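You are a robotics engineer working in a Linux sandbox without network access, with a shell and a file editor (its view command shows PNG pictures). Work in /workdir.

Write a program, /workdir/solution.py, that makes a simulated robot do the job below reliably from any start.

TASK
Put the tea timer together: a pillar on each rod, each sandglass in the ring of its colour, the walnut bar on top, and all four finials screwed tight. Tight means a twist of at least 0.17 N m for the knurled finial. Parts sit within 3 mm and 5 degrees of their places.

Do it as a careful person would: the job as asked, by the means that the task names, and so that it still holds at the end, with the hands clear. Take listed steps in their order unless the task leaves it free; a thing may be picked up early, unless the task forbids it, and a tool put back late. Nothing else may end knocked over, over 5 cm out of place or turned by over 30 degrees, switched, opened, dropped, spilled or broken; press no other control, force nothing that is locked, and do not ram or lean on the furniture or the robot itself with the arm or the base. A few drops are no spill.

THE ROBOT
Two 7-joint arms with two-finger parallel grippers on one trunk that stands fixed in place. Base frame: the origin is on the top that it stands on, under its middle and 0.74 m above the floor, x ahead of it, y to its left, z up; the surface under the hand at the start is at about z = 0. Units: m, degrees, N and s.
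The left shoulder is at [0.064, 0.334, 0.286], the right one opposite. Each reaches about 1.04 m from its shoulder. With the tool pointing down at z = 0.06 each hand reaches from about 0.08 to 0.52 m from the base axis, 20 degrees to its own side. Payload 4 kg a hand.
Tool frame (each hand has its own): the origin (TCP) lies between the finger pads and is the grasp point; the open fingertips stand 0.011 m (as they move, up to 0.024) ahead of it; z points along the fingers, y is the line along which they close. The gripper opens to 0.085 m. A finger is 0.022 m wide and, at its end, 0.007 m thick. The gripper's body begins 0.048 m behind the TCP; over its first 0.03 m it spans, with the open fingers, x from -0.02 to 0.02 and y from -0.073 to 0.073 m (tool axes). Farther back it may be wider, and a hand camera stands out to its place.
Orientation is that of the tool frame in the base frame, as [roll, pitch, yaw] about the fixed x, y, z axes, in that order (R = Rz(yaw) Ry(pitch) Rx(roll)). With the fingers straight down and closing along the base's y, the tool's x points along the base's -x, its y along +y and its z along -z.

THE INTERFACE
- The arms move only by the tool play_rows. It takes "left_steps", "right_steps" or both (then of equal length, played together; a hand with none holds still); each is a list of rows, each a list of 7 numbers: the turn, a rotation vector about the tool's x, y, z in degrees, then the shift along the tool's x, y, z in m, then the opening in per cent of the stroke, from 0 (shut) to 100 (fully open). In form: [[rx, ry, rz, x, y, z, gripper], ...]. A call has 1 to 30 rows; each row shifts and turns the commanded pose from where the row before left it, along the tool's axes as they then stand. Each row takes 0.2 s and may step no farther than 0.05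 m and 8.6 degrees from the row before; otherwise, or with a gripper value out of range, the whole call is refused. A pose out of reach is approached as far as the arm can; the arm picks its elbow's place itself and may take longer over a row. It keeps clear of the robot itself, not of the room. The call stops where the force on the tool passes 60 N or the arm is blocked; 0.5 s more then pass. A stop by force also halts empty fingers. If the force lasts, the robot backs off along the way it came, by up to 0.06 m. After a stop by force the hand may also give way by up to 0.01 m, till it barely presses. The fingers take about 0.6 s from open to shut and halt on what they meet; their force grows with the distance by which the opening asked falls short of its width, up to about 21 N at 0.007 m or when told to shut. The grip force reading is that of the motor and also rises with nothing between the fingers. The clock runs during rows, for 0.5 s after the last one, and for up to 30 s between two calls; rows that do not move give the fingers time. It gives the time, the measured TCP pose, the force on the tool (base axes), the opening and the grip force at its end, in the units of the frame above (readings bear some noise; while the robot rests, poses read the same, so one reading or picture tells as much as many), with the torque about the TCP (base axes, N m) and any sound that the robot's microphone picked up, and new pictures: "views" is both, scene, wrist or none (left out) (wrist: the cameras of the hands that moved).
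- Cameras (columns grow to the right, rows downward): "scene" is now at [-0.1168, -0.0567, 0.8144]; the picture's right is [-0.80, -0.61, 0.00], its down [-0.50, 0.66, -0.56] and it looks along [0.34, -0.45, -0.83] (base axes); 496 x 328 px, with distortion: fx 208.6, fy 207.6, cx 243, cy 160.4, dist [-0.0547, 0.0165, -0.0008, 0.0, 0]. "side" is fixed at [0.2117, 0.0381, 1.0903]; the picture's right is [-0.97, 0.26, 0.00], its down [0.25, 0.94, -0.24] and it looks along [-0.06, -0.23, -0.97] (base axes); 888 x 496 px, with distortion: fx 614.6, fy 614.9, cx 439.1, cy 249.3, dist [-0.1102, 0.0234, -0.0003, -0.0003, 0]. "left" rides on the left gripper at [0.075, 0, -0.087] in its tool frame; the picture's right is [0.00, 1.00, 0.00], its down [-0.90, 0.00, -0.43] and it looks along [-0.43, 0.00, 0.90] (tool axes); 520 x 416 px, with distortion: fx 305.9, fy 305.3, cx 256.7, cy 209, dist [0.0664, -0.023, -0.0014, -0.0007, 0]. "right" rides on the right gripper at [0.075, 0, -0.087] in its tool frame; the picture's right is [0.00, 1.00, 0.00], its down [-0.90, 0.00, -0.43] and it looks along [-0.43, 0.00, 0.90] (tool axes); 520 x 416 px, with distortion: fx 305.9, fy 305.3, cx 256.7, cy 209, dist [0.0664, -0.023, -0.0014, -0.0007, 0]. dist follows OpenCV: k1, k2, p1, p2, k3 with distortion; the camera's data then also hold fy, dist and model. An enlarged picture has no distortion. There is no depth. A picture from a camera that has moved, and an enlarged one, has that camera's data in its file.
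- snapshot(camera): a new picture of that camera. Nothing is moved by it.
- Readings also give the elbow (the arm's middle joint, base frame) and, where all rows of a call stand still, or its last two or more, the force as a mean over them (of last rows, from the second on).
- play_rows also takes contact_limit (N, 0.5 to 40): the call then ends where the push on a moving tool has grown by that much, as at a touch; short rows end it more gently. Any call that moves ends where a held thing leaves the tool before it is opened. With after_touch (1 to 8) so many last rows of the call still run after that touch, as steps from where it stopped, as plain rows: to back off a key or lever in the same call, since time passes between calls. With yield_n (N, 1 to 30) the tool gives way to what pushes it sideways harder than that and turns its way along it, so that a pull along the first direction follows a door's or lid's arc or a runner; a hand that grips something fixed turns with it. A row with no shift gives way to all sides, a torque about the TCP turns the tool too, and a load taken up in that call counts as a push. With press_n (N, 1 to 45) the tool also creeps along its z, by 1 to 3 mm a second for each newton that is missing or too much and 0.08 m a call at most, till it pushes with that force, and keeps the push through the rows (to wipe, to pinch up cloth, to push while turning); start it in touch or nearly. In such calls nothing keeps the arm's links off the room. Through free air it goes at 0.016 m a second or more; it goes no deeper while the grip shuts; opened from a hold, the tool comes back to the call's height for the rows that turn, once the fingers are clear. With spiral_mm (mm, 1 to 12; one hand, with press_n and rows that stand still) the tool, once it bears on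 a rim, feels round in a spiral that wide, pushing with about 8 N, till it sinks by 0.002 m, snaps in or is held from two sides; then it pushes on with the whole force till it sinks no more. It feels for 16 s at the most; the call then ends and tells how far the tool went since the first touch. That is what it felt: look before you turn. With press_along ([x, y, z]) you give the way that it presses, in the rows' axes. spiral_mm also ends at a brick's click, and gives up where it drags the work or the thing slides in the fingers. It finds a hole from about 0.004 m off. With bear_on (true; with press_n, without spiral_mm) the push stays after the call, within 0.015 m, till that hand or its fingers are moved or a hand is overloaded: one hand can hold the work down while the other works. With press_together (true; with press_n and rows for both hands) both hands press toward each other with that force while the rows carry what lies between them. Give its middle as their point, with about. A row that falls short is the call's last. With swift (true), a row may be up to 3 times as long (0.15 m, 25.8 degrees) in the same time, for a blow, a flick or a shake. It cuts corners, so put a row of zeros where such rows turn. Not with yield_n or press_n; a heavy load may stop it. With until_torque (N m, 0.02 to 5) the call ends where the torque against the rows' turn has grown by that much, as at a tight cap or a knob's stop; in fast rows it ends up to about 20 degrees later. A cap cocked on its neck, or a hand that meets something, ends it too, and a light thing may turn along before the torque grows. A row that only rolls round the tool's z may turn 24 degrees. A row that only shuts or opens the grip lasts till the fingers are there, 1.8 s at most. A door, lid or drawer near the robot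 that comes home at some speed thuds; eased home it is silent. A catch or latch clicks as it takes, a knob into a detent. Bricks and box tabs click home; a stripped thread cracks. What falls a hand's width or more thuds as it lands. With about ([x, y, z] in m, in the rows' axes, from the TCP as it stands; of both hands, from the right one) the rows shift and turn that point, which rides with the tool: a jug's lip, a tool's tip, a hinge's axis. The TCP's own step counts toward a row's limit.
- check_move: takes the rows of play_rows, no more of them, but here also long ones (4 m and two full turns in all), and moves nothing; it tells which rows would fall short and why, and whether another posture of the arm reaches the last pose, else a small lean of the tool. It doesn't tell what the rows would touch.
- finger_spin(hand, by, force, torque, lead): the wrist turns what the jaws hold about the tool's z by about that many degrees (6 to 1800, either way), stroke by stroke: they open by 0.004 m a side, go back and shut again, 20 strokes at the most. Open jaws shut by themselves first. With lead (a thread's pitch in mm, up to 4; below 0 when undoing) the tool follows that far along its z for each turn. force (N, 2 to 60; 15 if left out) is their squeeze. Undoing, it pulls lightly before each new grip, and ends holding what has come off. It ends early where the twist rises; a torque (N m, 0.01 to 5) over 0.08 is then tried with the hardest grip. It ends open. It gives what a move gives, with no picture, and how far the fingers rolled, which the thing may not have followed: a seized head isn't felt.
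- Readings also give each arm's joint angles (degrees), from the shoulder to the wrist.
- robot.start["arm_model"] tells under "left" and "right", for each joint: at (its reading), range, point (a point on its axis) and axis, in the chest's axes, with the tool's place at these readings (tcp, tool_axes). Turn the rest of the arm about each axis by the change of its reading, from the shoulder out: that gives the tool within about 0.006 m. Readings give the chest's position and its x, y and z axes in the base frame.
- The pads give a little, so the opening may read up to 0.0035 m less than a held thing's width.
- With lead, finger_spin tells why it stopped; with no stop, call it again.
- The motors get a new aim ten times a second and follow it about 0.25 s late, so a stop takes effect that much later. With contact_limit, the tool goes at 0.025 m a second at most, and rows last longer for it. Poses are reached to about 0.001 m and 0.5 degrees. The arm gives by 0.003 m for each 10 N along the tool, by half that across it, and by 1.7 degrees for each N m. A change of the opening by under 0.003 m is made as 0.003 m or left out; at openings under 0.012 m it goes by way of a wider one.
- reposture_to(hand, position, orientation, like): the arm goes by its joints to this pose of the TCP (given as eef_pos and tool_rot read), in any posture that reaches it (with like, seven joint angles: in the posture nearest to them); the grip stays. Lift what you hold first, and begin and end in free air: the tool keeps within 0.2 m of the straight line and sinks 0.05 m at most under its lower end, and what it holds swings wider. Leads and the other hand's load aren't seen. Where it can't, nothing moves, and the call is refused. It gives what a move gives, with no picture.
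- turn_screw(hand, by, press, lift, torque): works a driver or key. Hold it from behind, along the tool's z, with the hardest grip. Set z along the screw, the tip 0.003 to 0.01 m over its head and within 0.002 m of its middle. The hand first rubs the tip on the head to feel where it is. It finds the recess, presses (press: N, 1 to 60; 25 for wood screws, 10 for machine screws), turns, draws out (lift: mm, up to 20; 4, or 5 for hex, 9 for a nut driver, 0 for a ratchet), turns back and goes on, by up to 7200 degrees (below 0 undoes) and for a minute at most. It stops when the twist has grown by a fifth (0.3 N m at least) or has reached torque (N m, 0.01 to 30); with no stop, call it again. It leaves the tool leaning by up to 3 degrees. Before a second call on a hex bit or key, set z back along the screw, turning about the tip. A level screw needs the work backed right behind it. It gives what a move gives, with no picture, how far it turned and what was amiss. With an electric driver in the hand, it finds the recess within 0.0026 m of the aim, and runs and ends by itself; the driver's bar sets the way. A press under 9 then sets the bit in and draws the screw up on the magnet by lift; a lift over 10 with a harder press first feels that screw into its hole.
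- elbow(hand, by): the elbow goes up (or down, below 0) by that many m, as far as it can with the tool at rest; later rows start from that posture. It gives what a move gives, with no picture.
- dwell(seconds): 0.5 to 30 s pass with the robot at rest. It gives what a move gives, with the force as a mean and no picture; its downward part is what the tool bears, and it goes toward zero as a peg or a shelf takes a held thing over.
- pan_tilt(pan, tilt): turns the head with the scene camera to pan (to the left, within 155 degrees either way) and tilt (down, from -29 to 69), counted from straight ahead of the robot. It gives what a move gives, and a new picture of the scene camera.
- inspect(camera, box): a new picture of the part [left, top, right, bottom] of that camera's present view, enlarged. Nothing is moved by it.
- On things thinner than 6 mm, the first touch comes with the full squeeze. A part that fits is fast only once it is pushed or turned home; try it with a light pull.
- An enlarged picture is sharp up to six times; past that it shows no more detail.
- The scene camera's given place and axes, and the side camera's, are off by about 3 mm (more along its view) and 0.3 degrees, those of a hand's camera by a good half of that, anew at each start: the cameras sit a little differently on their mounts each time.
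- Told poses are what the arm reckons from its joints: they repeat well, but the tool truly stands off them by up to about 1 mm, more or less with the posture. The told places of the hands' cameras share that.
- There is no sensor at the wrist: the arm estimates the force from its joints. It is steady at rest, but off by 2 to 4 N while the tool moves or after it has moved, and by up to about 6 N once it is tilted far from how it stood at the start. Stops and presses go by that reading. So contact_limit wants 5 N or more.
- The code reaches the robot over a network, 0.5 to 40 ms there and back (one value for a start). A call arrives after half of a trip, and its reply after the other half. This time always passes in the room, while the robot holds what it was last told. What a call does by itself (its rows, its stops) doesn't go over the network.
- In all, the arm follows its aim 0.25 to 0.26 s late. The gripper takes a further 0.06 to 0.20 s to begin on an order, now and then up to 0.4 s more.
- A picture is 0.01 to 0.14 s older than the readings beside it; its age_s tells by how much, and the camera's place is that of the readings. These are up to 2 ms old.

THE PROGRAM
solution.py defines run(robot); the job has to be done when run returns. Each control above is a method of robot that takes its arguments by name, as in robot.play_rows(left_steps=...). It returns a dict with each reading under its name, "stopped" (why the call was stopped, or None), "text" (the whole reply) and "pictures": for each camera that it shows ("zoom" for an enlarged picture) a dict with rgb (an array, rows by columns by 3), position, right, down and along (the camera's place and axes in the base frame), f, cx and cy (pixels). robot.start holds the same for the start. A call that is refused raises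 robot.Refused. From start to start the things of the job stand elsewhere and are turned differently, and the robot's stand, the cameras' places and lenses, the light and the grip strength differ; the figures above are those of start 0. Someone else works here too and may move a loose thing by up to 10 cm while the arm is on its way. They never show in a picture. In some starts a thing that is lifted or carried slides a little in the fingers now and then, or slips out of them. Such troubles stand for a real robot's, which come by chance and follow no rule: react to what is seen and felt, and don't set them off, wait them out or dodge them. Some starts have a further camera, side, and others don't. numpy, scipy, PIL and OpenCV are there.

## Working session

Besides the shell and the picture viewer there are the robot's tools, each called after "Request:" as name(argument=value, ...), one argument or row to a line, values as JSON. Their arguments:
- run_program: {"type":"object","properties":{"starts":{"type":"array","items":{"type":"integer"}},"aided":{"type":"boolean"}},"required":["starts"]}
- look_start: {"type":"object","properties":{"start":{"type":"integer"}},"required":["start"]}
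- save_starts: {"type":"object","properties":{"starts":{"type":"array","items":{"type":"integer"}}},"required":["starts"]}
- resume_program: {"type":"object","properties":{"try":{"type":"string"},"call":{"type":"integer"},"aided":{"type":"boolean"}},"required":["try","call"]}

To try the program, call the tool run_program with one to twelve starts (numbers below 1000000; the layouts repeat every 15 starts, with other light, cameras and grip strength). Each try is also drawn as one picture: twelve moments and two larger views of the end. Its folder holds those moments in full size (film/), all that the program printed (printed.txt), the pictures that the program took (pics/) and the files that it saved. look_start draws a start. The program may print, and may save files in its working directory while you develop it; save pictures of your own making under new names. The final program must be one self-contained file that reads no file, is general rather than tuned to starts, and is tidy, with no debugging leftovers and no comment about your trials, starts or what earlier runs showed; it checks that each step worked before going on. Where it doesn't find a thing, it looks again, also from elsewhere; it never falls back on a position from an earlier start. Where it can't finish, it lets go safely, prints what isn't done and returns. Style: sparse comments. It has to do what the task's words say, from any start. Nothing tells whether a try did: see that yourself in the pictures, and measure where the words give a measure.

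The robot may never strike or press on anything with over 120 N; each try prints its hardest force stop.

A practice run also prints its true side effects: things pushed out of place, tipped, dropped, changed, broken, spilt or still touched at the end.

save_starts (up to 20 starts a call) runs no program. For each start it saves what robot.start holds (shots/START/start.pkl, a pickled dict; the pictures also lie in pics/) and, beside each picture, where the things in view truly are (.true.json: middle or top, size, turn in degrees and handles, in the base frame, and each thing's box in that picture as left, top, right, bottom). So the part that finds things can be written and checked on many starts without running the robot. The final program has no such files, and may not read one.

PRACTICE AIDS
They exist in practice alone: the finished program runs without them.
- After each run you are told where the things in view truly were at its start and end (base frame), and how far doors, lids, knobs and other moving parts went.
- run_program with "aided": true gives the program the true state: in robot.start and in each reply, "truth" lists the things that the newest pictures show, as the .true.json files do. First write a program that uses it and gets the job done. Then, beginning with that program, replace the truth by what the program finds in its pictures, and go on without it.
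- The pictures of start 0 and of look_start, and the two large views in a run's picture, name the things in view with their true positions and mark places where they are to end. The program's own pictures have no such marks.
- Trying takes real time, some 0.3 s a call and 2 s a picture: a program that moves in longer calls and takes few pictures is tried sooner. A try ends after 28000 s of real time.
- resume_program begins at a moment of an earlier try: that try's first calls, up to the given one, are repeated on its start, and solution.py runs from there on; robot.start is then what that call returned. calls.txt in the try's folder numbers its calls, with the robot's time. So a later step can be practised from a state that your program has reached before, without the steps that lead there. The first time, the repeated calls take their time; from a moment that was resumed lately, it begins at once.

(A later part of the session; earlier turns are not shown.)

```bash
cd /workdir && cat b.sh && wc -l src/*.py && cat src/a_base.py src/b_arm.py
```

```text
#!/bin/bash
# b.sh [final|noside]
cd /workdir
if [ "$1" = final ]; then cat src/*.py > solution.py; else cat src/*.py tail.py > solution.py; fi
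[ "$1" = noside ] && echo "NO_SIDE = True" >> solution.py
[ -n "$2" ] && cat $2 >> solution.py
python3 -m py_compile solution.py && wc -l solution.py
   145 src/a_base.py
   149 src/b_arm.py
   325 src/c_plan.py
   233 src/d_drive.py
   422 src/e_sight.py
   392 src/f_eyes.py
   393 src/g_job.py
  2059 total
"""Assembles the tea timer: pillars, sandglasses, top bar and finials, by sight and touch."""
from contextlib import suppress
from dataclasses import dataclass, replace
from functools import cache
from itertools import combinations, islice

import cv2
import numpy as np
from scipy import ndimage
from scipy.optimize import linear_sum_assignment
from scipy.spatial import KDTree
from scipy.spatial.transform import Rotation

UP = np.array([0.0, 0.0, 1.0])

# The parts' measures in m. A part's frame lies in the middle of its foot, with z along its axis.
SLAB = (0.230, 0.080, 0.024)
RODS = (-0.090, -0.030, 0.030, 0.090)
ROD_TIP = 0.134
RINGS = {"green": -0.060, "yellow": 0.0, "red": 0.060}
RING_RADIUS, RING_BORE, SEAT_DEPTH = 0.0204, 0.0153, 0.006
HOLDER = (0.240, 0.060, 0.032)
SOCKETS, SOCKET_FLOOR = (-0.087, -0.029, 0.029, 0.087), 0.012
BAR, BAR_HOLE, BAR_REST = (0.222, 0.044, 0.013), 0.00375, 0.014
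WIDTH = {"pillar": 0.016, "glass": 0.028, "bar": BAR[1], "finial": 0.0254}
HEIGHT = {"pillar": 0.086, "glass": 0.095, "bar": BAR[2], "finial": 0.026}
CAP, BEVEL, DRUM, BORE = 0.014, 0.001, 0.012, 0.0036
KNOB = [(0.006, 0.0155), (0.0074, 0.020), (0.003, 0.026)]
TILTS = {kind: np.radians(tilts) for kind, tilts in
         {"pillar": [0, 90], "glass": [0, 90], "finial": [0, 90, 122], "bar": [0]}.items()}
BAR_SEAT = SLAB[2] + HEIGHT["pillar"]
FINIAL_SEAT = BAR_SEAT + BAR[2]
THREAD_START, PITCH = 0.1285, 0.001

STROKE = 0.085
TORQUES = (0.22, 0.18, 0.12)
CARRY_LEVEL, SEATED, UPRIGHT = 0.158, 0.0015, 0.97


class Trouble(Exception):
    """A step did not work out; the suspect is a part that may not be as it was taken to be."""

    def __init__(self, text, suspect=None):
        super().__init__(text)
        self.suspect = suspect


def unit(v):
    return v / np.maximum(np.linalg.norm(v, axis=-1, keepdims=True), 1e-12)


def wrap(angle, period=2 * np.pi):
    return (angle + period / 2) % period - period / 2


def ramp(value, low, high):
    return np.clip((value - low) / (high - low), 0, 1)


def turn(axis, angle):
    """Rotation matrices about x, y or z (0, 1, 2) for any array of angles."""
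    angle = np.asarray(angle, float)
    i, j = (axis + 1) % 3, (axis + 2) % 3
    rot = np.zeros(angle.shape + (3, 3))
    rot[..., axis, axis] = 1
    rot[..., i, i] = rot[..., j, j] = np.cos(angle)
    rot[..., j, i] = np.sin(angle)
    rot[..., i, j] = -np.sin(angle)
    return rot


def spokes(count):
    """Level directions all around, and the directions across them."""
    angles = np.linspace(0, 2 * np.pi, count, endpoint=False)
    return turn(2, angles)[:, :, 0], turn(2, angles)[:, :, 1]


def frame(origin=(0, 0, 0), rot=np.eye(3)):
    origin = np.asarray(origin, float)
    pose = np.zeros(np.broadcast_shapes(origin.shape[:-1], rot.shape[:-2]) + (4, 4))
    pose[..., :3, :3], pose[..., :3, 3], pose[..., 3, 3] = rot, origin, 1
    return pose


def inverse(pose):
    rot = np.swapaxes(pose[..., :3, :3], -1, -2)
    return frame(-(rot @ pose[..., :3, 3:])[..., 0], rot)


def apply(pose, points):
    return np.asarray(points, float) @ np.swapaxes(pose[..., :3, :3], -1, -2) + (
        pose[..., None, :3, 3] if np.ndim(points) > 1 else pose[..., :3, 3])


def shifted(pose, by):
    return frame(pose[..., :3, 3] + by, pose[..., :3, :3])


def nudge(step):
    """The pose change for a shift and a rotation vector."""
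    return frame(step[:3], Rotation.from_rotvec(step[3:6]).as_matrix())


def strayed(pose, other, by):
    return np.linalg.norm(pose[:3, 3] - other[:3, 3]) > by or np.abs(pose - other)[:3, :3].max() > 15 * by


def heading(pose):
    return np.arctan2(pose[1, 0], pose[0, 0])


def tool_axes(yaw, lean=0.0):
    """Fingers down, the camera's side toward yaw, and the wrist leaning that way by lean."""
    return turn(2, yaw) @ turn(1, lean) @ turn(0, np.pi)


def fingertips(gap):
    """How far the fingertips stand ahead of the TCP."""
    return -0.0327 + 0.0571 * np.sqrt(1 - (gap / 0.1142 - 0.085) ** 2)


@dataclass(eq=False)
class Thing:
    kind: str
    pose: np.ndarray
    colour: str = ""
    score: float = 0.0
    seen: float = 0.0
    support: "Thing | None" = None

    @property
    def at(self):
        return self.pose[:3, 3]

    @property
    def middle(self):
        return self.at + self.pose[:3, 2] * HEIGHT.get(self.kind, 0) / 2

    @property
    def upright(self):
        return self.pose[2, 2] > UPRIGHT

    @property
    def name(self):
        return {"glass": self.colour + " sandglass", "bar": "walnut bar"}.get(self.kind, self.kind)


# ---------------------------------------------------------------- bodies and kinematics

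def box(pose, size, foot=0.0):
    return inverse(pose @ frame((0, 0, foot + size[2] / 2))), np.array(size) / 2


def cylinder(pose, radius, height, foot=0.0):
    return inverse(pose @ frame((0, 0, foot + height / 2))), np.array([radius, height / 2])


def solids_of(thing):
    pose = thing.pose
    if thing.kind == "base":
        return [box(pose, SLAB)] + [cylinder(pose @ frame((x, 0, 0)), 0.003, ROD_TIP) for x in RODS]
    if thing.kind == "holder":
        return [box(pose, HOLDER)]
    if thing.kind == "rest":
        return [box(pose @ frame((x, 0, 0)), (0.016, 0.08, BAR_REST)) for x in (-0.077, 0.077)] + [
            box(pose, (0.17, 0.016, BAR_REST))]
    if thing.kind == "bar":
        return [box(pose, BAR)]
    radius, height = WIDTH[thing.kind] / 2, HEIGHT[thing.kind]
    if thing.kind == "glass":
        return [cylinder(pose, radius, CAP, foot) for foot in (0, height - CAP)] + [cylinder(pose, 0.012, height)]
    if thing.kind == "finial":
        return [cylinder(pose, radius, DRUM), cylinder(pose, 0.0074, height - 0.002)]
    return [cylinder(pose, radius, height)]


def solid_distance(solid, points):
    into, half = solid
    local = points @ into[:3, :3].T + into[:3, 3]
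    if len(half) == 2:
        local = np.stack([np.hypot(local[..., 0], local[..., 1]), local[..., 2]], -1)
    out = np.abs(local) - half
    return np.linalg.norm(np.maximum(out, 0), axis=-1) + np.minimum(out.max(-1), 0)


def balls_along(start, end, radius, count):
    points = np.linspace(start, end, count, axis=-2)
    return np.concatenate([points, np.full(points.shape[:-1] + (1,), radius)], -1)


def moved_balls(pose, balls):
    points = apply(pose, balls[:, :3])
    return np.concatenate([points, np.broadcast_to(balls[:, 3:], points.shape[:-1] + (1,))], -1)


def ball_distance(balls, others):
    """The least gap between each set of balls and one other set."""
    a, b = balls[..., :3], others[:, :3]
    square = (a * a).sum(-1)[..., None] - 2 * a @ b.T + (b * b).sum(-1)
    return (np.sqrt(np.maximum(square, 0)) - others[:, 3] - balls[..., 3:]).min((-1, -2))


def hand_balls(gap):
    """The gripper, its camera and the wrist as balls (x, y, z, radius) in the tool frame."""
    tip, balls = fingertips(gap), []
    for side in (-1, 1):
        balls += [(x, side * (gap / 2 + 0.004), tip - z, 0.0045)
                  for x in (-0.007, 0.007) for z in (0.004, 0.012, 0.021)]
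        balls += [(0, side * (gap / 2 + 0.012), tip - z, 0.013) for z in (0.034, 0.050)]
        balls += [(0, side * (0.042 + gap * 0.13), -0.066, 0.021), (0, side * 0.02, -0.068, 0.020),
                  (0, side * 0.025, -0.105, 0.038)]
    balls += [(0.078, 0, -0.097, 0.027), (0.05, 0, -0.125, 0.02), (0.045, 0, -0.172, 0.04),
              (0, 0, -0.15, 0.044), (0, 0, -0.205, 0.042), (0, 0, -0.26, 0.042)]
    return np.array(balls)


def load_balls(kind):
    radius, height = WIDTH[kind] / 2, HEIGHT[kind]
    if kind == "bar":
        return np.concatenate([balls_along((-0.104, y, 0.0065), (0.104, y, 0.0065), 0.008, 13)
                               for y in (-0.015, 0.015)])
    return balls_along((0, 0, radius), (0, 0, height - radius), radius, 1 if kind == "finial" else 6)


def balls_of(thing):
    return moved_balls(thing.pose, load_balls(thing.kind))


TRUNK_SOLIDS = [cylinder(frame(), 0.052, 0.05), box(frame((-0.022, 0, 0)), (0.184, 0.058, 0.07), 0.035)]
MAST = np.concatenate([balls_along((0, 0, 0.10), (-0.15, 0, 0.73), 0.024, 24),
                       [(-0.16, 0, 0.82, 0.11)]])


class Arm:
    """Kinematics with the elbow upright over the line from the shoulder to the wrist."""

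    def __init__(self, name, start):
        self.name = name
        model = start["arm_model"][name]
        points, axes = np.array(model["point"]), unit(np.array(model["axis"]))
        zero, stretched, directions = frame(), [], []
        for point, axis, angle in zip(points, axes, np.radians(model["at"])):
            stretched.append(apply(zero, point))
            directions.append(zero[:3, :3] @ axis)
            rot = Rotation.from_rotvec(-angle * axis).as_matrix()
            zero = zero @ frame(point - rot @ point, rot)
        heights = [stretched[i][2] for i in (1, 3, 5)] + [apply(zero, model["tcp"])[2]]
        self.upper, self.fore, self.hand = np.diff(heights)
        self.shoulder = np.array(start["chest position"]) + [*stretched[0][:2], heights[0]]
        self.signs = np.sign([d[1 if i % 2 else 2] for i, d in enumerate(directions)])
        self.limits = np.sort(np.radians(model["range"]) * self.signs[:, None], axis=1)
        self.column = balls_along(self.shoulder * [1, 1, 0], self.shoulder, 0.051, 13)
        self.raised = balls_along(self.shoulder, self.shoulder + self.upper * UP, 0.054, 8)

    def joints(self, reading):
        return np.radians(reading[self.name + "_joint angles"]) * self.signs

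    def solve(self, poses):
        """Joint angles for tool poses, and how far they stay from their limits."""
        wrist = poses[..., :3, 3] - self.hand * poses[..., :3, 2] - self.shoulder
        out = np.hypot(wrist[..., 0], wrist[..., 1])
        bend = (out ** 2 + wrist[..., 2] ** 2 - self.upper ** 2 - self.fore ** 2) / (2 * self.upper * self.fore)
        q = np.zeros(poses.shape[:-2] + (7,))
        q[..., 0] = np.arctan2(wrist[..., 1], wrist[..., 0])
        q[..., 3] = np.arccos(np.clip(bend, -1, 1))
        q[..., 1] = np.arctan2(out, wrist[..., 2]) - np.arctan2(
            self.fore * np.sin(q[..., 3]), self.upper + self.fore * np.cos(q[..., 3]))
        rest = turn(1, -q[..., 1] - q[..., 3]) @ turn(2, -q[..., 0]) @ poses[..., :3, :3] @ turn(2, np.pi)
        q[..., 4] = wrap(np.arctan2(rest[..., 1, 2], rest[..., 0, 2]), np.pi)
        rest = turn(2, -q[..., 4]) @ rest
        q[..., 5] = np.arctan2(rest[..., 0, 2], rest[..., 2, 2])
        q[..., 6] = np.arctan2(rest[..., 1, 0], rest[..., 1, 1])
        return q, self.slack(q)

    def slack(self, q):
        room = np.minimum(q - self.limits[:, 0], self.limits[:, 1] - q)
        room[..., 6] -= np.radians(15)
        return np.minimum(room.min(-1), (q[..., 3] - np.radians(16)) / 2)

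    def forward(self, q):
        """The elbow's and wrist's places and the tool's pose."""
        rot = turn(2, q[..., 0]) @ turn(1, q[..., 1])
        elbow = self.shoulder + self.upper * rot[..., 2]
        rot = rot @ turn(2, q[..., 2]) @ turn(1, q[..., 3])
        wrist = elbow + self.fore * rot[..., 2]
        rot = rot @ turn(2, q[..., 4]) @ turn(1, q[..., 5]) @ turn(2, q[..., 6] + np.pi)
        return elbow, wrist, frame(wrist + self.hand * rot[..., 2], rot)

    def body(self, q, hand):
        """Balls of the upper arm, the forearm and the hand."""
        elbow, wrist, tool = self.forward(q)
        shoulder = np.broadcast_to(self.shoulder, elbow.shape)
        return (balls_along(shoulder, elbow, 0.054, 10), balls_along(elbow, wrist, 0.05, 8),
                moved_balls(tool, hand))
```

```bash
cd /workdir && cat src/c_plan.py
```

```text
# ---------------------------------------------------------------- planning

YAWS = np.radians(np.arange(0, 360, 7.5))
LEANS = np.radians(sorted(range(-180, 180, 10), key=abs))
PAD_DEPTH = {"pillar": 0.013, "glass": 0.007, "bar": 0.001, "finial": 0.020}
TUCKS = np.radians([(0, 100, 80), (-15, 105, 90), (12, 92, 76), (28, 70, 82), (-28, 110, 98)])
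ARM_GAP = 0.026


def open_gap(kind):
    return WIDTH[kind] + (0.018 if kind == "bar" else 0.012)


def grips(thing):
    """The points at which the thing can be gripped, from the usual one."""
    if thing.kind == "bar":
        return np.outer([0, -0.02, 0.02], [1, 0, 0])
    lower = {"pillar": [-0.03], "glass": [CAP - HEIGHT["glass"]]}.get(thing.kind, [])
    return np.outer([0] + lower * (not thing.upright), UP)


def tucked(yaws_and_rolls):
    """Postures with the hand drawn up near the shoulder."""
    return np.array([(yaw, a, 0, b, 0, c, roll) for a, b, c in TUCKS for yaw, roll in yaws_and_rolls])


def shortfall(value, wanted):
    """A cost that grows as a margin shrinks, and is endless where there is none."""
    return np.where(value > 0, np.maximum(1 - value / wanted, 0) ** 2, np.inf)


def lowest(balls):
    return (balls[..., 2] - balls[..., 3]).min(-1)


def extent(balls, directions):
    return (balls[..., :2] @ directions + balls[..., 3:]).max(-2)


def sweep(postures):
    """The postures passed on joint moves through the given ones."""
    return np.concatenate([np.linspace(a, b, 2 + int(np.abs(b - a)[:6].max() / 0.04 + abs(b[6] - a[6]) / 0.2))
                           for a, b in zip(postures, postures[1:])])


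@dataclass
class Stop:
    """Tool poses from the free air above the things down to a grasp or a set-down."""
    poses: np.ndarray
    cost: float


@dataclass
class Transfer:
    arm: Arm
    grasp: np.ndarray
    pick: Stop
    cost: float


class Space:
    """What the arms must keep clear of: the robot, the things and whatever lies beyond them."""

    def __init__(self, arms, start):
        self.arms = arms
        self.things, self.refused = [], []
        self.clutter = KDTree(np.zeros((0, 3)))
        self.posts = np.concatenate([MAST] + [arm.column for arm in arms])
        self.robot = np.concatenate([self.posts + [0, 0, 0, 0.02]] + [
            part for arm in arms for part in arm.body(arm.joints(start), hand_balls(STROKE))])
        self.known = self.robot
        self.random = np.random.default_rng(0)
        self.fence([], np.zeros((0, 3)))

    def fence(self, things, edges):
        """Keeps the arms near the robot and the things, and within those table edges where a wall may stand."""
        self.known = np.concatenate([self.known] + [[(*thing.middle, 0.13)] for thing in things])
        around = spokes(32)[0][:, :2].T
        walls = edges[extent(self.posts, edges[:, :2].T) < edges[:, 2] - 0.05].T
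        self.normals = np.c_[around, walls[:2]]
        self.bounds = np.r_[extent(self.known, around) + 0.02, np.maximum(walls[2], extent(self.robot, walls[:2]) + 0.005)]

    def other(self, arm):
        return self.arms[1 - self.arms.index(arm)]

    def solids(self, without=()):
        return [solid for thing in self.things if thing not in without for solid in solids_of(thing)]

    @staticmethod
    def thing_gap(balls, solids):
        gap = np.ones(balls.shape[:-2])
        low, high = balls[..., :3].reshape(-1, 3).min(0), balls[..., :3].reshape(-1, 3).max(0)
        for solid in solids:
            middle = -solid[0][:3, 3] @ solid[0][:3, :3]
            if np.linalg.norm(middle - np.clip(middle, low, high)) < np.linalg.norm(solid[1]) + 0.07:
                gap = np.minimum(gap, (solid_distance(solid, balls[..., :3]) - balls[..., 3]).min(-1))
        return gap

    def clutter_gap(self, balls):
        return (self.clutter.query(balls[..., :3], distance_upper_bound=0.15)[0] - balls[..., 3] - 0.012).min(-1, initial=1)

    def fixture_gap(self, balls):
        return np.minimum(ball_distance(balls, self.posts), self.thing_gap(balls, TRUNK_SOLIDS))

    def robot_gap(self, arm, q, hand):
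        """The room left toward the bounds and toward the gaps that the robot keeps to itself."""
        upper, fore, hand = arm.body(q, hand)
        whole = np.concatenate([upper[..., 2:, :], fore, hand], -2)
        own = np.linalg.norm(hand[..., :, None, :3] - upper[..., None, 1:7, :3], axis=-1)
        return np.min([ball_distance(whole, MAST) - 0.008,
                       ball_distance(whole, self.other(arm).column) - 0.021,
                       ball_distance(hand, arm.column) - 0.013,
                       self.thing_gap(hand, TRUNK_SOLIDS),
                       (own - hand[..., 3:] - upper[..., None, 1:7, 3]).min((-1, -2)) - 0.005,
                       (self.bounds - extent(whole, self.normals)).min(-1)], 0)

    def pose_cost(self, arm, poses, gap, solids):
        """The cost of each row of tool poses."""
        q, slack = arm.solve(poses)
        cost = 3 * shortfall(slack.min(-1) - np.radians(1), np.radians(7))
        cost[np.abs(np.diff(q, axis=-2)).max((-1, -2), initial=0) > np.radians(50)] = np.inf
        for other, pose in self.refused:
            cost[(other is arm) & (np.abs(poses - pose).max((-1, -2)) < 0.03).any(-1)] = np.inf
        live = np.isfinite(cost)
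        if not live.any():
            return cost
        q, hand = q[live], hand_balls(gap)
        balls = moved_balls(poses[live], hand)
        room = np.minimum(self.thing_gap(balls, solids + TRUNK_SOLIDS), lowest(balls[..., hand[:, 3] > 0.015, :]))
        extra = 6 * shortfall(np.where(lowest(balls) > 0.0008, room, 0).min(-1) - 0.001, 0.014)
        room = self.robot_gap(arm, q, hand).min(-1)
        extra += 8 * shortfall(room + 0.008, 0.034) + 15 * ramp(room, 0.002, -0.008)
        extra += 12 * shortfall(np.maximum(self.clutter_gap(balls).min(-1) + 0.01, 1e-3), 0.035)
        extra += 2 * shortfall(np.abs(q[..., 5]).min(-1) + 1e-3, np.radians(25))
        extra += 3 * ramp(ball_distance(np.concatenate(arm.body(q, hand), -2), self.other(arm).raised).min(-1), 0.05, -0.03)
        cost[live] += extra + 0.3 * ramp(q[..., 1], 0.4, 1.4).max(-1) + 0.15 * (q[..., 6] ** 2).max(-1) / np.pi
        return cost

    def stops(self, arm, kind, tools, grasp, solids, straight):
        """The ways down to tool poses: upright over the last stretch, else along the tool's axis."""
        tools, load = tools[tools[:, 2, 2] < -0.48], moved_balls(grasp, load_balls(kind))
        if not len(tools):
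            return []
        hand = np.concatenate([hand_balls(open_gap(kind)), load])
        rise = np.maximum(CARRY_LEVEL - lowest(moved_balls(tools, hand)), 0.02)[:, None] * [1, 0.7, 0.4, 0.22, 0]
        back = tools[:, None, :3, 2] / np.minimum(tools[:, None, 2:3, 2], -0.6) * [1, 1, 0]
        ways, costs = [], []
        for slant in (0.0, 0.6):
            poses = shifted(tools[:, None], rise[..., None] * UP + slant * np.maximum(rise - straight, 0)[..., None] * back)
            cost = self.pose_cost(arm, poses, open_gap(kind), solids) + slant
            gaps = self.fixture_gap(moved_balls(poses, load))
            cost += 3 * shortfall(gaps.min(-1) + np.maximum(0.003 - gaps[:, -1], 0), 0.01)
            if slant:
                gaps = self.thing_gap(moved_balls(poses, load), solids)
                cost += 3 * shortfall(np.where(rise > straight, gaps, 1).min(-1) - 0.006, 0.02)
            ways.append(poses)
            costs.append(cost)
        best = np.argmin(costs, 0)
        return sorted((Stop(ways[k][i], costs[k][i]) for i, k in enumerate(best) if np.isfinite(costs[k][i])),
                      key=lambda stop: stop.cost)

    @staticmethod
    def spins(kind, pose):
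        """The poses of a thing that look the same as this one and can be gripped level."""
        if kind == "bar":
            return pose @ frame(rot=turn(2, np.array([0, np.pi])))
        if pose[2, 2] > UPRIGHT:
            return frame(apply(pose, HEIGHT[kind] * UP) - HEIGHT[kind] * UP, turn(2, YAWS))
        across = unit(np.cross(UP, pose[:3, 2]))
        level = frame(pose[:3, 3], np.stack([np.cross(across, pose[:3, 2]), across, pose[:3, 2]], 1))
        ends = [level] + [level @ frame((0, 0, HEIGHT[kind]), turn(1, np.pi))] * (kind == "pillar")
        return np.array([end @ frame(rot=turn(2, angle)) for end in ends for angle in (0, np.pi)])

    @staticmethod
    def grasp(kind, spin, lean, along):
        """The thing's pose in the tool frame for one way of gripping it."""
        axes, tip = tool_axes(0, lean), fingertips(WIDTH[kind])
        pads = along + (HEIGHT[kind] - PAD_DEPTH[kind]) * UP
        tool = spin @ frame(pads - axes[:, 2] * (tip - 0.019), axes)
        corners = apply(tool, [(x, 0, tip) for x in (-0.011, 0.011)])
        floor = max(lowest(moved_balls(spin, load_balls(kind))) - 0.008 * (kind == "bar"), 0)
        lift = floor + 0.0018 - corners[:, 2].min()
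        if lift > 0:
            share = 0.5 + 0.5 * min(abs(tool[2, 0]) / 0.85, 1)
            low = corners[np.argsort(corners[:, 2])].T @ [share, 1 - share]
            tool = shifted(tool, (apply(spin, pads) - low) * [1, 1, 0] + lift * UP)
        return inverse(tool) @ spin

    def picks(self, arm, thing, lean, along):
        """Pairs of a grasp and the best way to take the thing with it."""
        spins, solids = self.spins(thing.kind, thing.pose), self.solids([thing])
        straight = 0.04 if thing.kind == "pillar" else 0.02
        palm = np.array([ball for ball in hand_balls(WIDTH[thing.kind]) if ball[3] > 0.015])
        for group in [spins] if thing.upright else spins[:, None]:
            grasp = self.grasp(thing.kind, group[0], lean, along)
            if ball_distance(moved_balls(grasp, load_balls(thing.kind)), palm) > 0.003:
                for stop in self.stops(arm, thing.kind, group @ inverse(grasp), grasp, solids, straight)[:1]:
                    yield grasp, stop

    def places(self, arm, thing, grasp, goal):
        """The ways to set a held thing down at the goal."""
        tools = self.spins(thing.kind, goal) @ inverse(grasp)
        return self.stops(arm, thing.kind, tools, grasp, self.solids([thing]), 1.0)

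    def transfers(self, thing, goals, limit=np.inf):
        """For each goal, the cheapest way to bring the thing there in one grip, or None."""
        best, bars = [None] * len(goals), np.full(len(goals), limit)
        for lean in LEANS:
            for along in grips(thing):
                price = 0.3 * (lean != 0) + 25 * np.abs(along).sum() + (lean / np.radians(25 if thing.upright else 60)) ** 2
                for arm in self.arms:
                    for grasp, pick in self.picks(arm, thing, lean, along) if price < bars.max(initial=0) else []:
                        for i in np.flatnonzero(price + pick.cost < bars):
                            for place in self.places(arm, thing, grasp, goals[i])[:1]:
                                cost = price + pick.cost + place.cost
                                if cost < bars[i]:
                                    best[i], bars[i] = Transfer(arm, grasp, pick, cost), cost
        return best

    def shoves(self, thing):
        """Ways to push a thing aside with the shut fingers: the arm, the hand's poses and the thing's shift."""
        balls, solids = balls_of(thing), self.solids([thing])
        axis, leans = thing.pose[:3, 2 * (thing.kind != "bar")], np.radians([0, -20, 20, -40, 40])
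        for angle in np.arctan2(axis[1], axis[0]) + YAWS[::6 if thing.kind == "finial" else 12]:
            way, side = turn(2, angle).T[:2]
            reach = extent(balls, -way[:2, None])[0] + thing.middle @ way + 0.014
            tips = thing.middle * [1, 1, 0] - reach * way + np.outer([0, -0.007, 0.007], side) + max(lowest(balls), 0) * UP
            axes = np.concatenate([tool_axes(angle + across, leans) for across in (-np.pi / 2, np.pi / 2)])
            clear = (0.002 + 0.011 * np.abs(axes[:, 2, :1])) * UP - fingertips(0) * axes[..., 2]
            tools = frame(tips[:, None] + clear, axes).reshape(-1, 1, 4, 4)
            for length in (0.025, 0.05, 0.1):
                gaps = self.thing_gap(balls + np.linspace(0, length * np.r_[way, 0], 9)[:, None], solids + TRUNK_SOLIDS)
                if gaps.min() < min(gaps[0], 0) - 0.003:
                    break
                poses = shifted(tools, [CARRY_LEVEL * UP, 0.08 * UP, *np.linspace(0, (length + 0.007) * way, 3)])
                for arm in self.arms:
                    costs = self.pose_cost(arm, poses, 0.0, solids) + 20 * length + 4 * tools[:, 0, 2, 0] ** 2
                    if np.isfinite(costs.min()):
                        yield arm, Stop(poses[costs.argmin()], costs.min()), length * way

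    @staticmethod
    def rolls(arm, points, angles):
        """Upright tool poses at the points, with the wrist's last joint at each of the angles."""
        out = points - arm.shoulder
        return frame(points[..., None, :], tool_axes(np.arctan2(out[..., 1], out[..., 0])[..., None] - angles))

    def wrenches(self, arm, finial):
        """The way down to a finial on its rod, and the angle through which the hand can turn it at a time."""
        grasp, step = self.grasp("finial", frame(), 0.0, 0.0), np.radians(10)
        tools = self.rolls(arm, finial.at + inverse(grasp)[:3, 3], np.arange(-12, 13) * step)
        solids = self.solids([finial] + [thing for thing in self.things if thing.kind == "bar"])
        costs = self.pose_cost(arm, shifted(tools[:, None], [0.05 * UP, -0.005 * UP]), open_gap("finial"), solids)
        spans = [(costs[i:i + n + 1].max() + 30 / n, i, n) for n in range(5, 17) for i in range(len(costs) - n)]
        cost, first, count = min(spans)
        return Stop(shifted(tools[first], [0.05 * UP, 0 * UP]), cost), count * step

    def lookouts(self, arm, point, mount):
        """Tool poses, the best first, from which the hand's camera has the point before it."""
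        leans, reaches = np.radians([0, -17, 20, -35, 35, -55]), np.array([0.3, 0.37, 0.46])
        yaw, lean, reach = [values.ravel() for values in np.meshgrid(YAWS[::4], leans, reaches)]
        axes = tool_axes(yaw, lean)
        ahead = apply(mount, reach[:, None] * unit(np.array([0, -0.15, 1])))
        poses = frame(point - (axes @ ahead[..., None])[..., 0], axes)
        sights = balls_along((poses @ mount)[:, :3, 3], np.broadcast_to(point, (len(poses), 3)), 0.01, 12)
        costs = self.pose_cost(arm, poses[:, None], STROKE, self.solids()) + 4 * reach + lean ** 2
        costs += 3 * (self.fixture_gap(sights[:, :-1]) < 0)
        costs[lowest(moved_balls(poses, hand_balls(STROKE))) < CARRY_LEVEL] = np.inf
        return [Stop(poses[i:i + 1], costs[i]) for i in np.argsort(costs) if np.isfinite(costs[i])]

    def margins(self, arm, q, hand, solids, others):
        """For each posture, the room toward the robot, the things, the other arm and the ground."""
        body = arm.body(q, hand)
        return np.stack([self.robot_gap(arm, q, hand),
                         np.minimum(self.thing_gap(body[2], solids), self.clutter_gap(body[2])) - 0.005,
                         ball_distance(np.concatenate(body, -2)[..., 1:, :], others) - ARM_GAP,
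                         lowest(body[2]) - CARRY_LEVEL + 0.025], -1)

    def route(self, arm, start, end, hand, solids, others):
        """Postures that lead from start to end with room to spare, or None."""
        ends = np.array([start, end])
        at_ends = self.margins(arm, ends, hand, solids, others) - 0.002
        if at_ends[1, 2] < -0.007:
            return None

        def clear(q, wanted):
            away = np.abs(q[:, None] - ends)[..., :6].max(-1)
            needed = np.minimum((at_ends + 0.08 * away[..., None]).min(1), wanted)
            return (self.margins(arm, q, hand, solids, others) >= needed).all(-1)

        def linked(a, b, wanted):
            q = sweep([a, b])
            return clear(q[::4], wanted).all() and clear(q, wanted).all()

        spread = np.array([0.3, 0.3, 0, 0.35, 0.12, 0.3, 0.9]) * np.linspace(0.15, 1.8, 700)[:, None]
        hubs = tucked(np.linspace(start, end, 3)[:, [0, 6]])
        for wanted in (0.012, 0.002):
            if linked(start, end, wanted):
                return [start, end]
            vias = start + self.random.uniform(size=(700, 1)) * (end - start) + self.random.normal(size=(700, 7)) * spread
            vias = vias[(arm.slack(vias) > 0.02) & (arm.forward(vias)[2][:, 2, 2] < -0.45)]
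            vias, trees = vias[clear(vias, wanted)], [[[start]], [[end]]]
            for via in [*vias[:25], *hubs[clear(hubs, wanted)], *vias[25:110]]:
                branches = []
                for tree in trees:
                    nearest = sorted(tree[1:], key=lambda branch: np.abs(branch[-1] - via).sum())[:2]
                    branch = next((b for b in tree[:1] + nearest if linked(b[-1], via, wanted)), None)
                    if branch:
                        branches.append(branch)
                        tree.append(branch + [via])
                if len(branches) == 2:
                    return branches[0] + [via] + branches[1][::-1]
        return None

    def parkings(self, arm, now, hand, avoid, spare):
        """Postures that leave room for the balls to avoid, and if possible for the spare ones; the best first."""
        q = tucked([(yaw, roll) for yaw in np.radians(np.arange(-130, 131, 10)) for roll in (np.clip(now[6], -2.3, 2.3), 0)])
        room = self.robot_gap(arm, q, hand)
        q, room = q[room > 0.003], room[room > 0.003]
        bodies = np.concatenate(arm.body(q, hand), -2)[:, 2:]
        cost = 2 * shortfall(room, 0.04) + 0.3 * np.abs(q - now).max(-1)
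        cost += 8 * shortfall(np.array([ball_distance(body, avoid) for body in bodies]) - ARM_GAP, 0.06)
        cost += 4 * ramp(np.array([ball_distance(body, spare) for body in bodies]), 0.07, -0.07)
        return [q[i] for i in np.argsort(cost)[:5] if np.isfinite(cost[i])]
```

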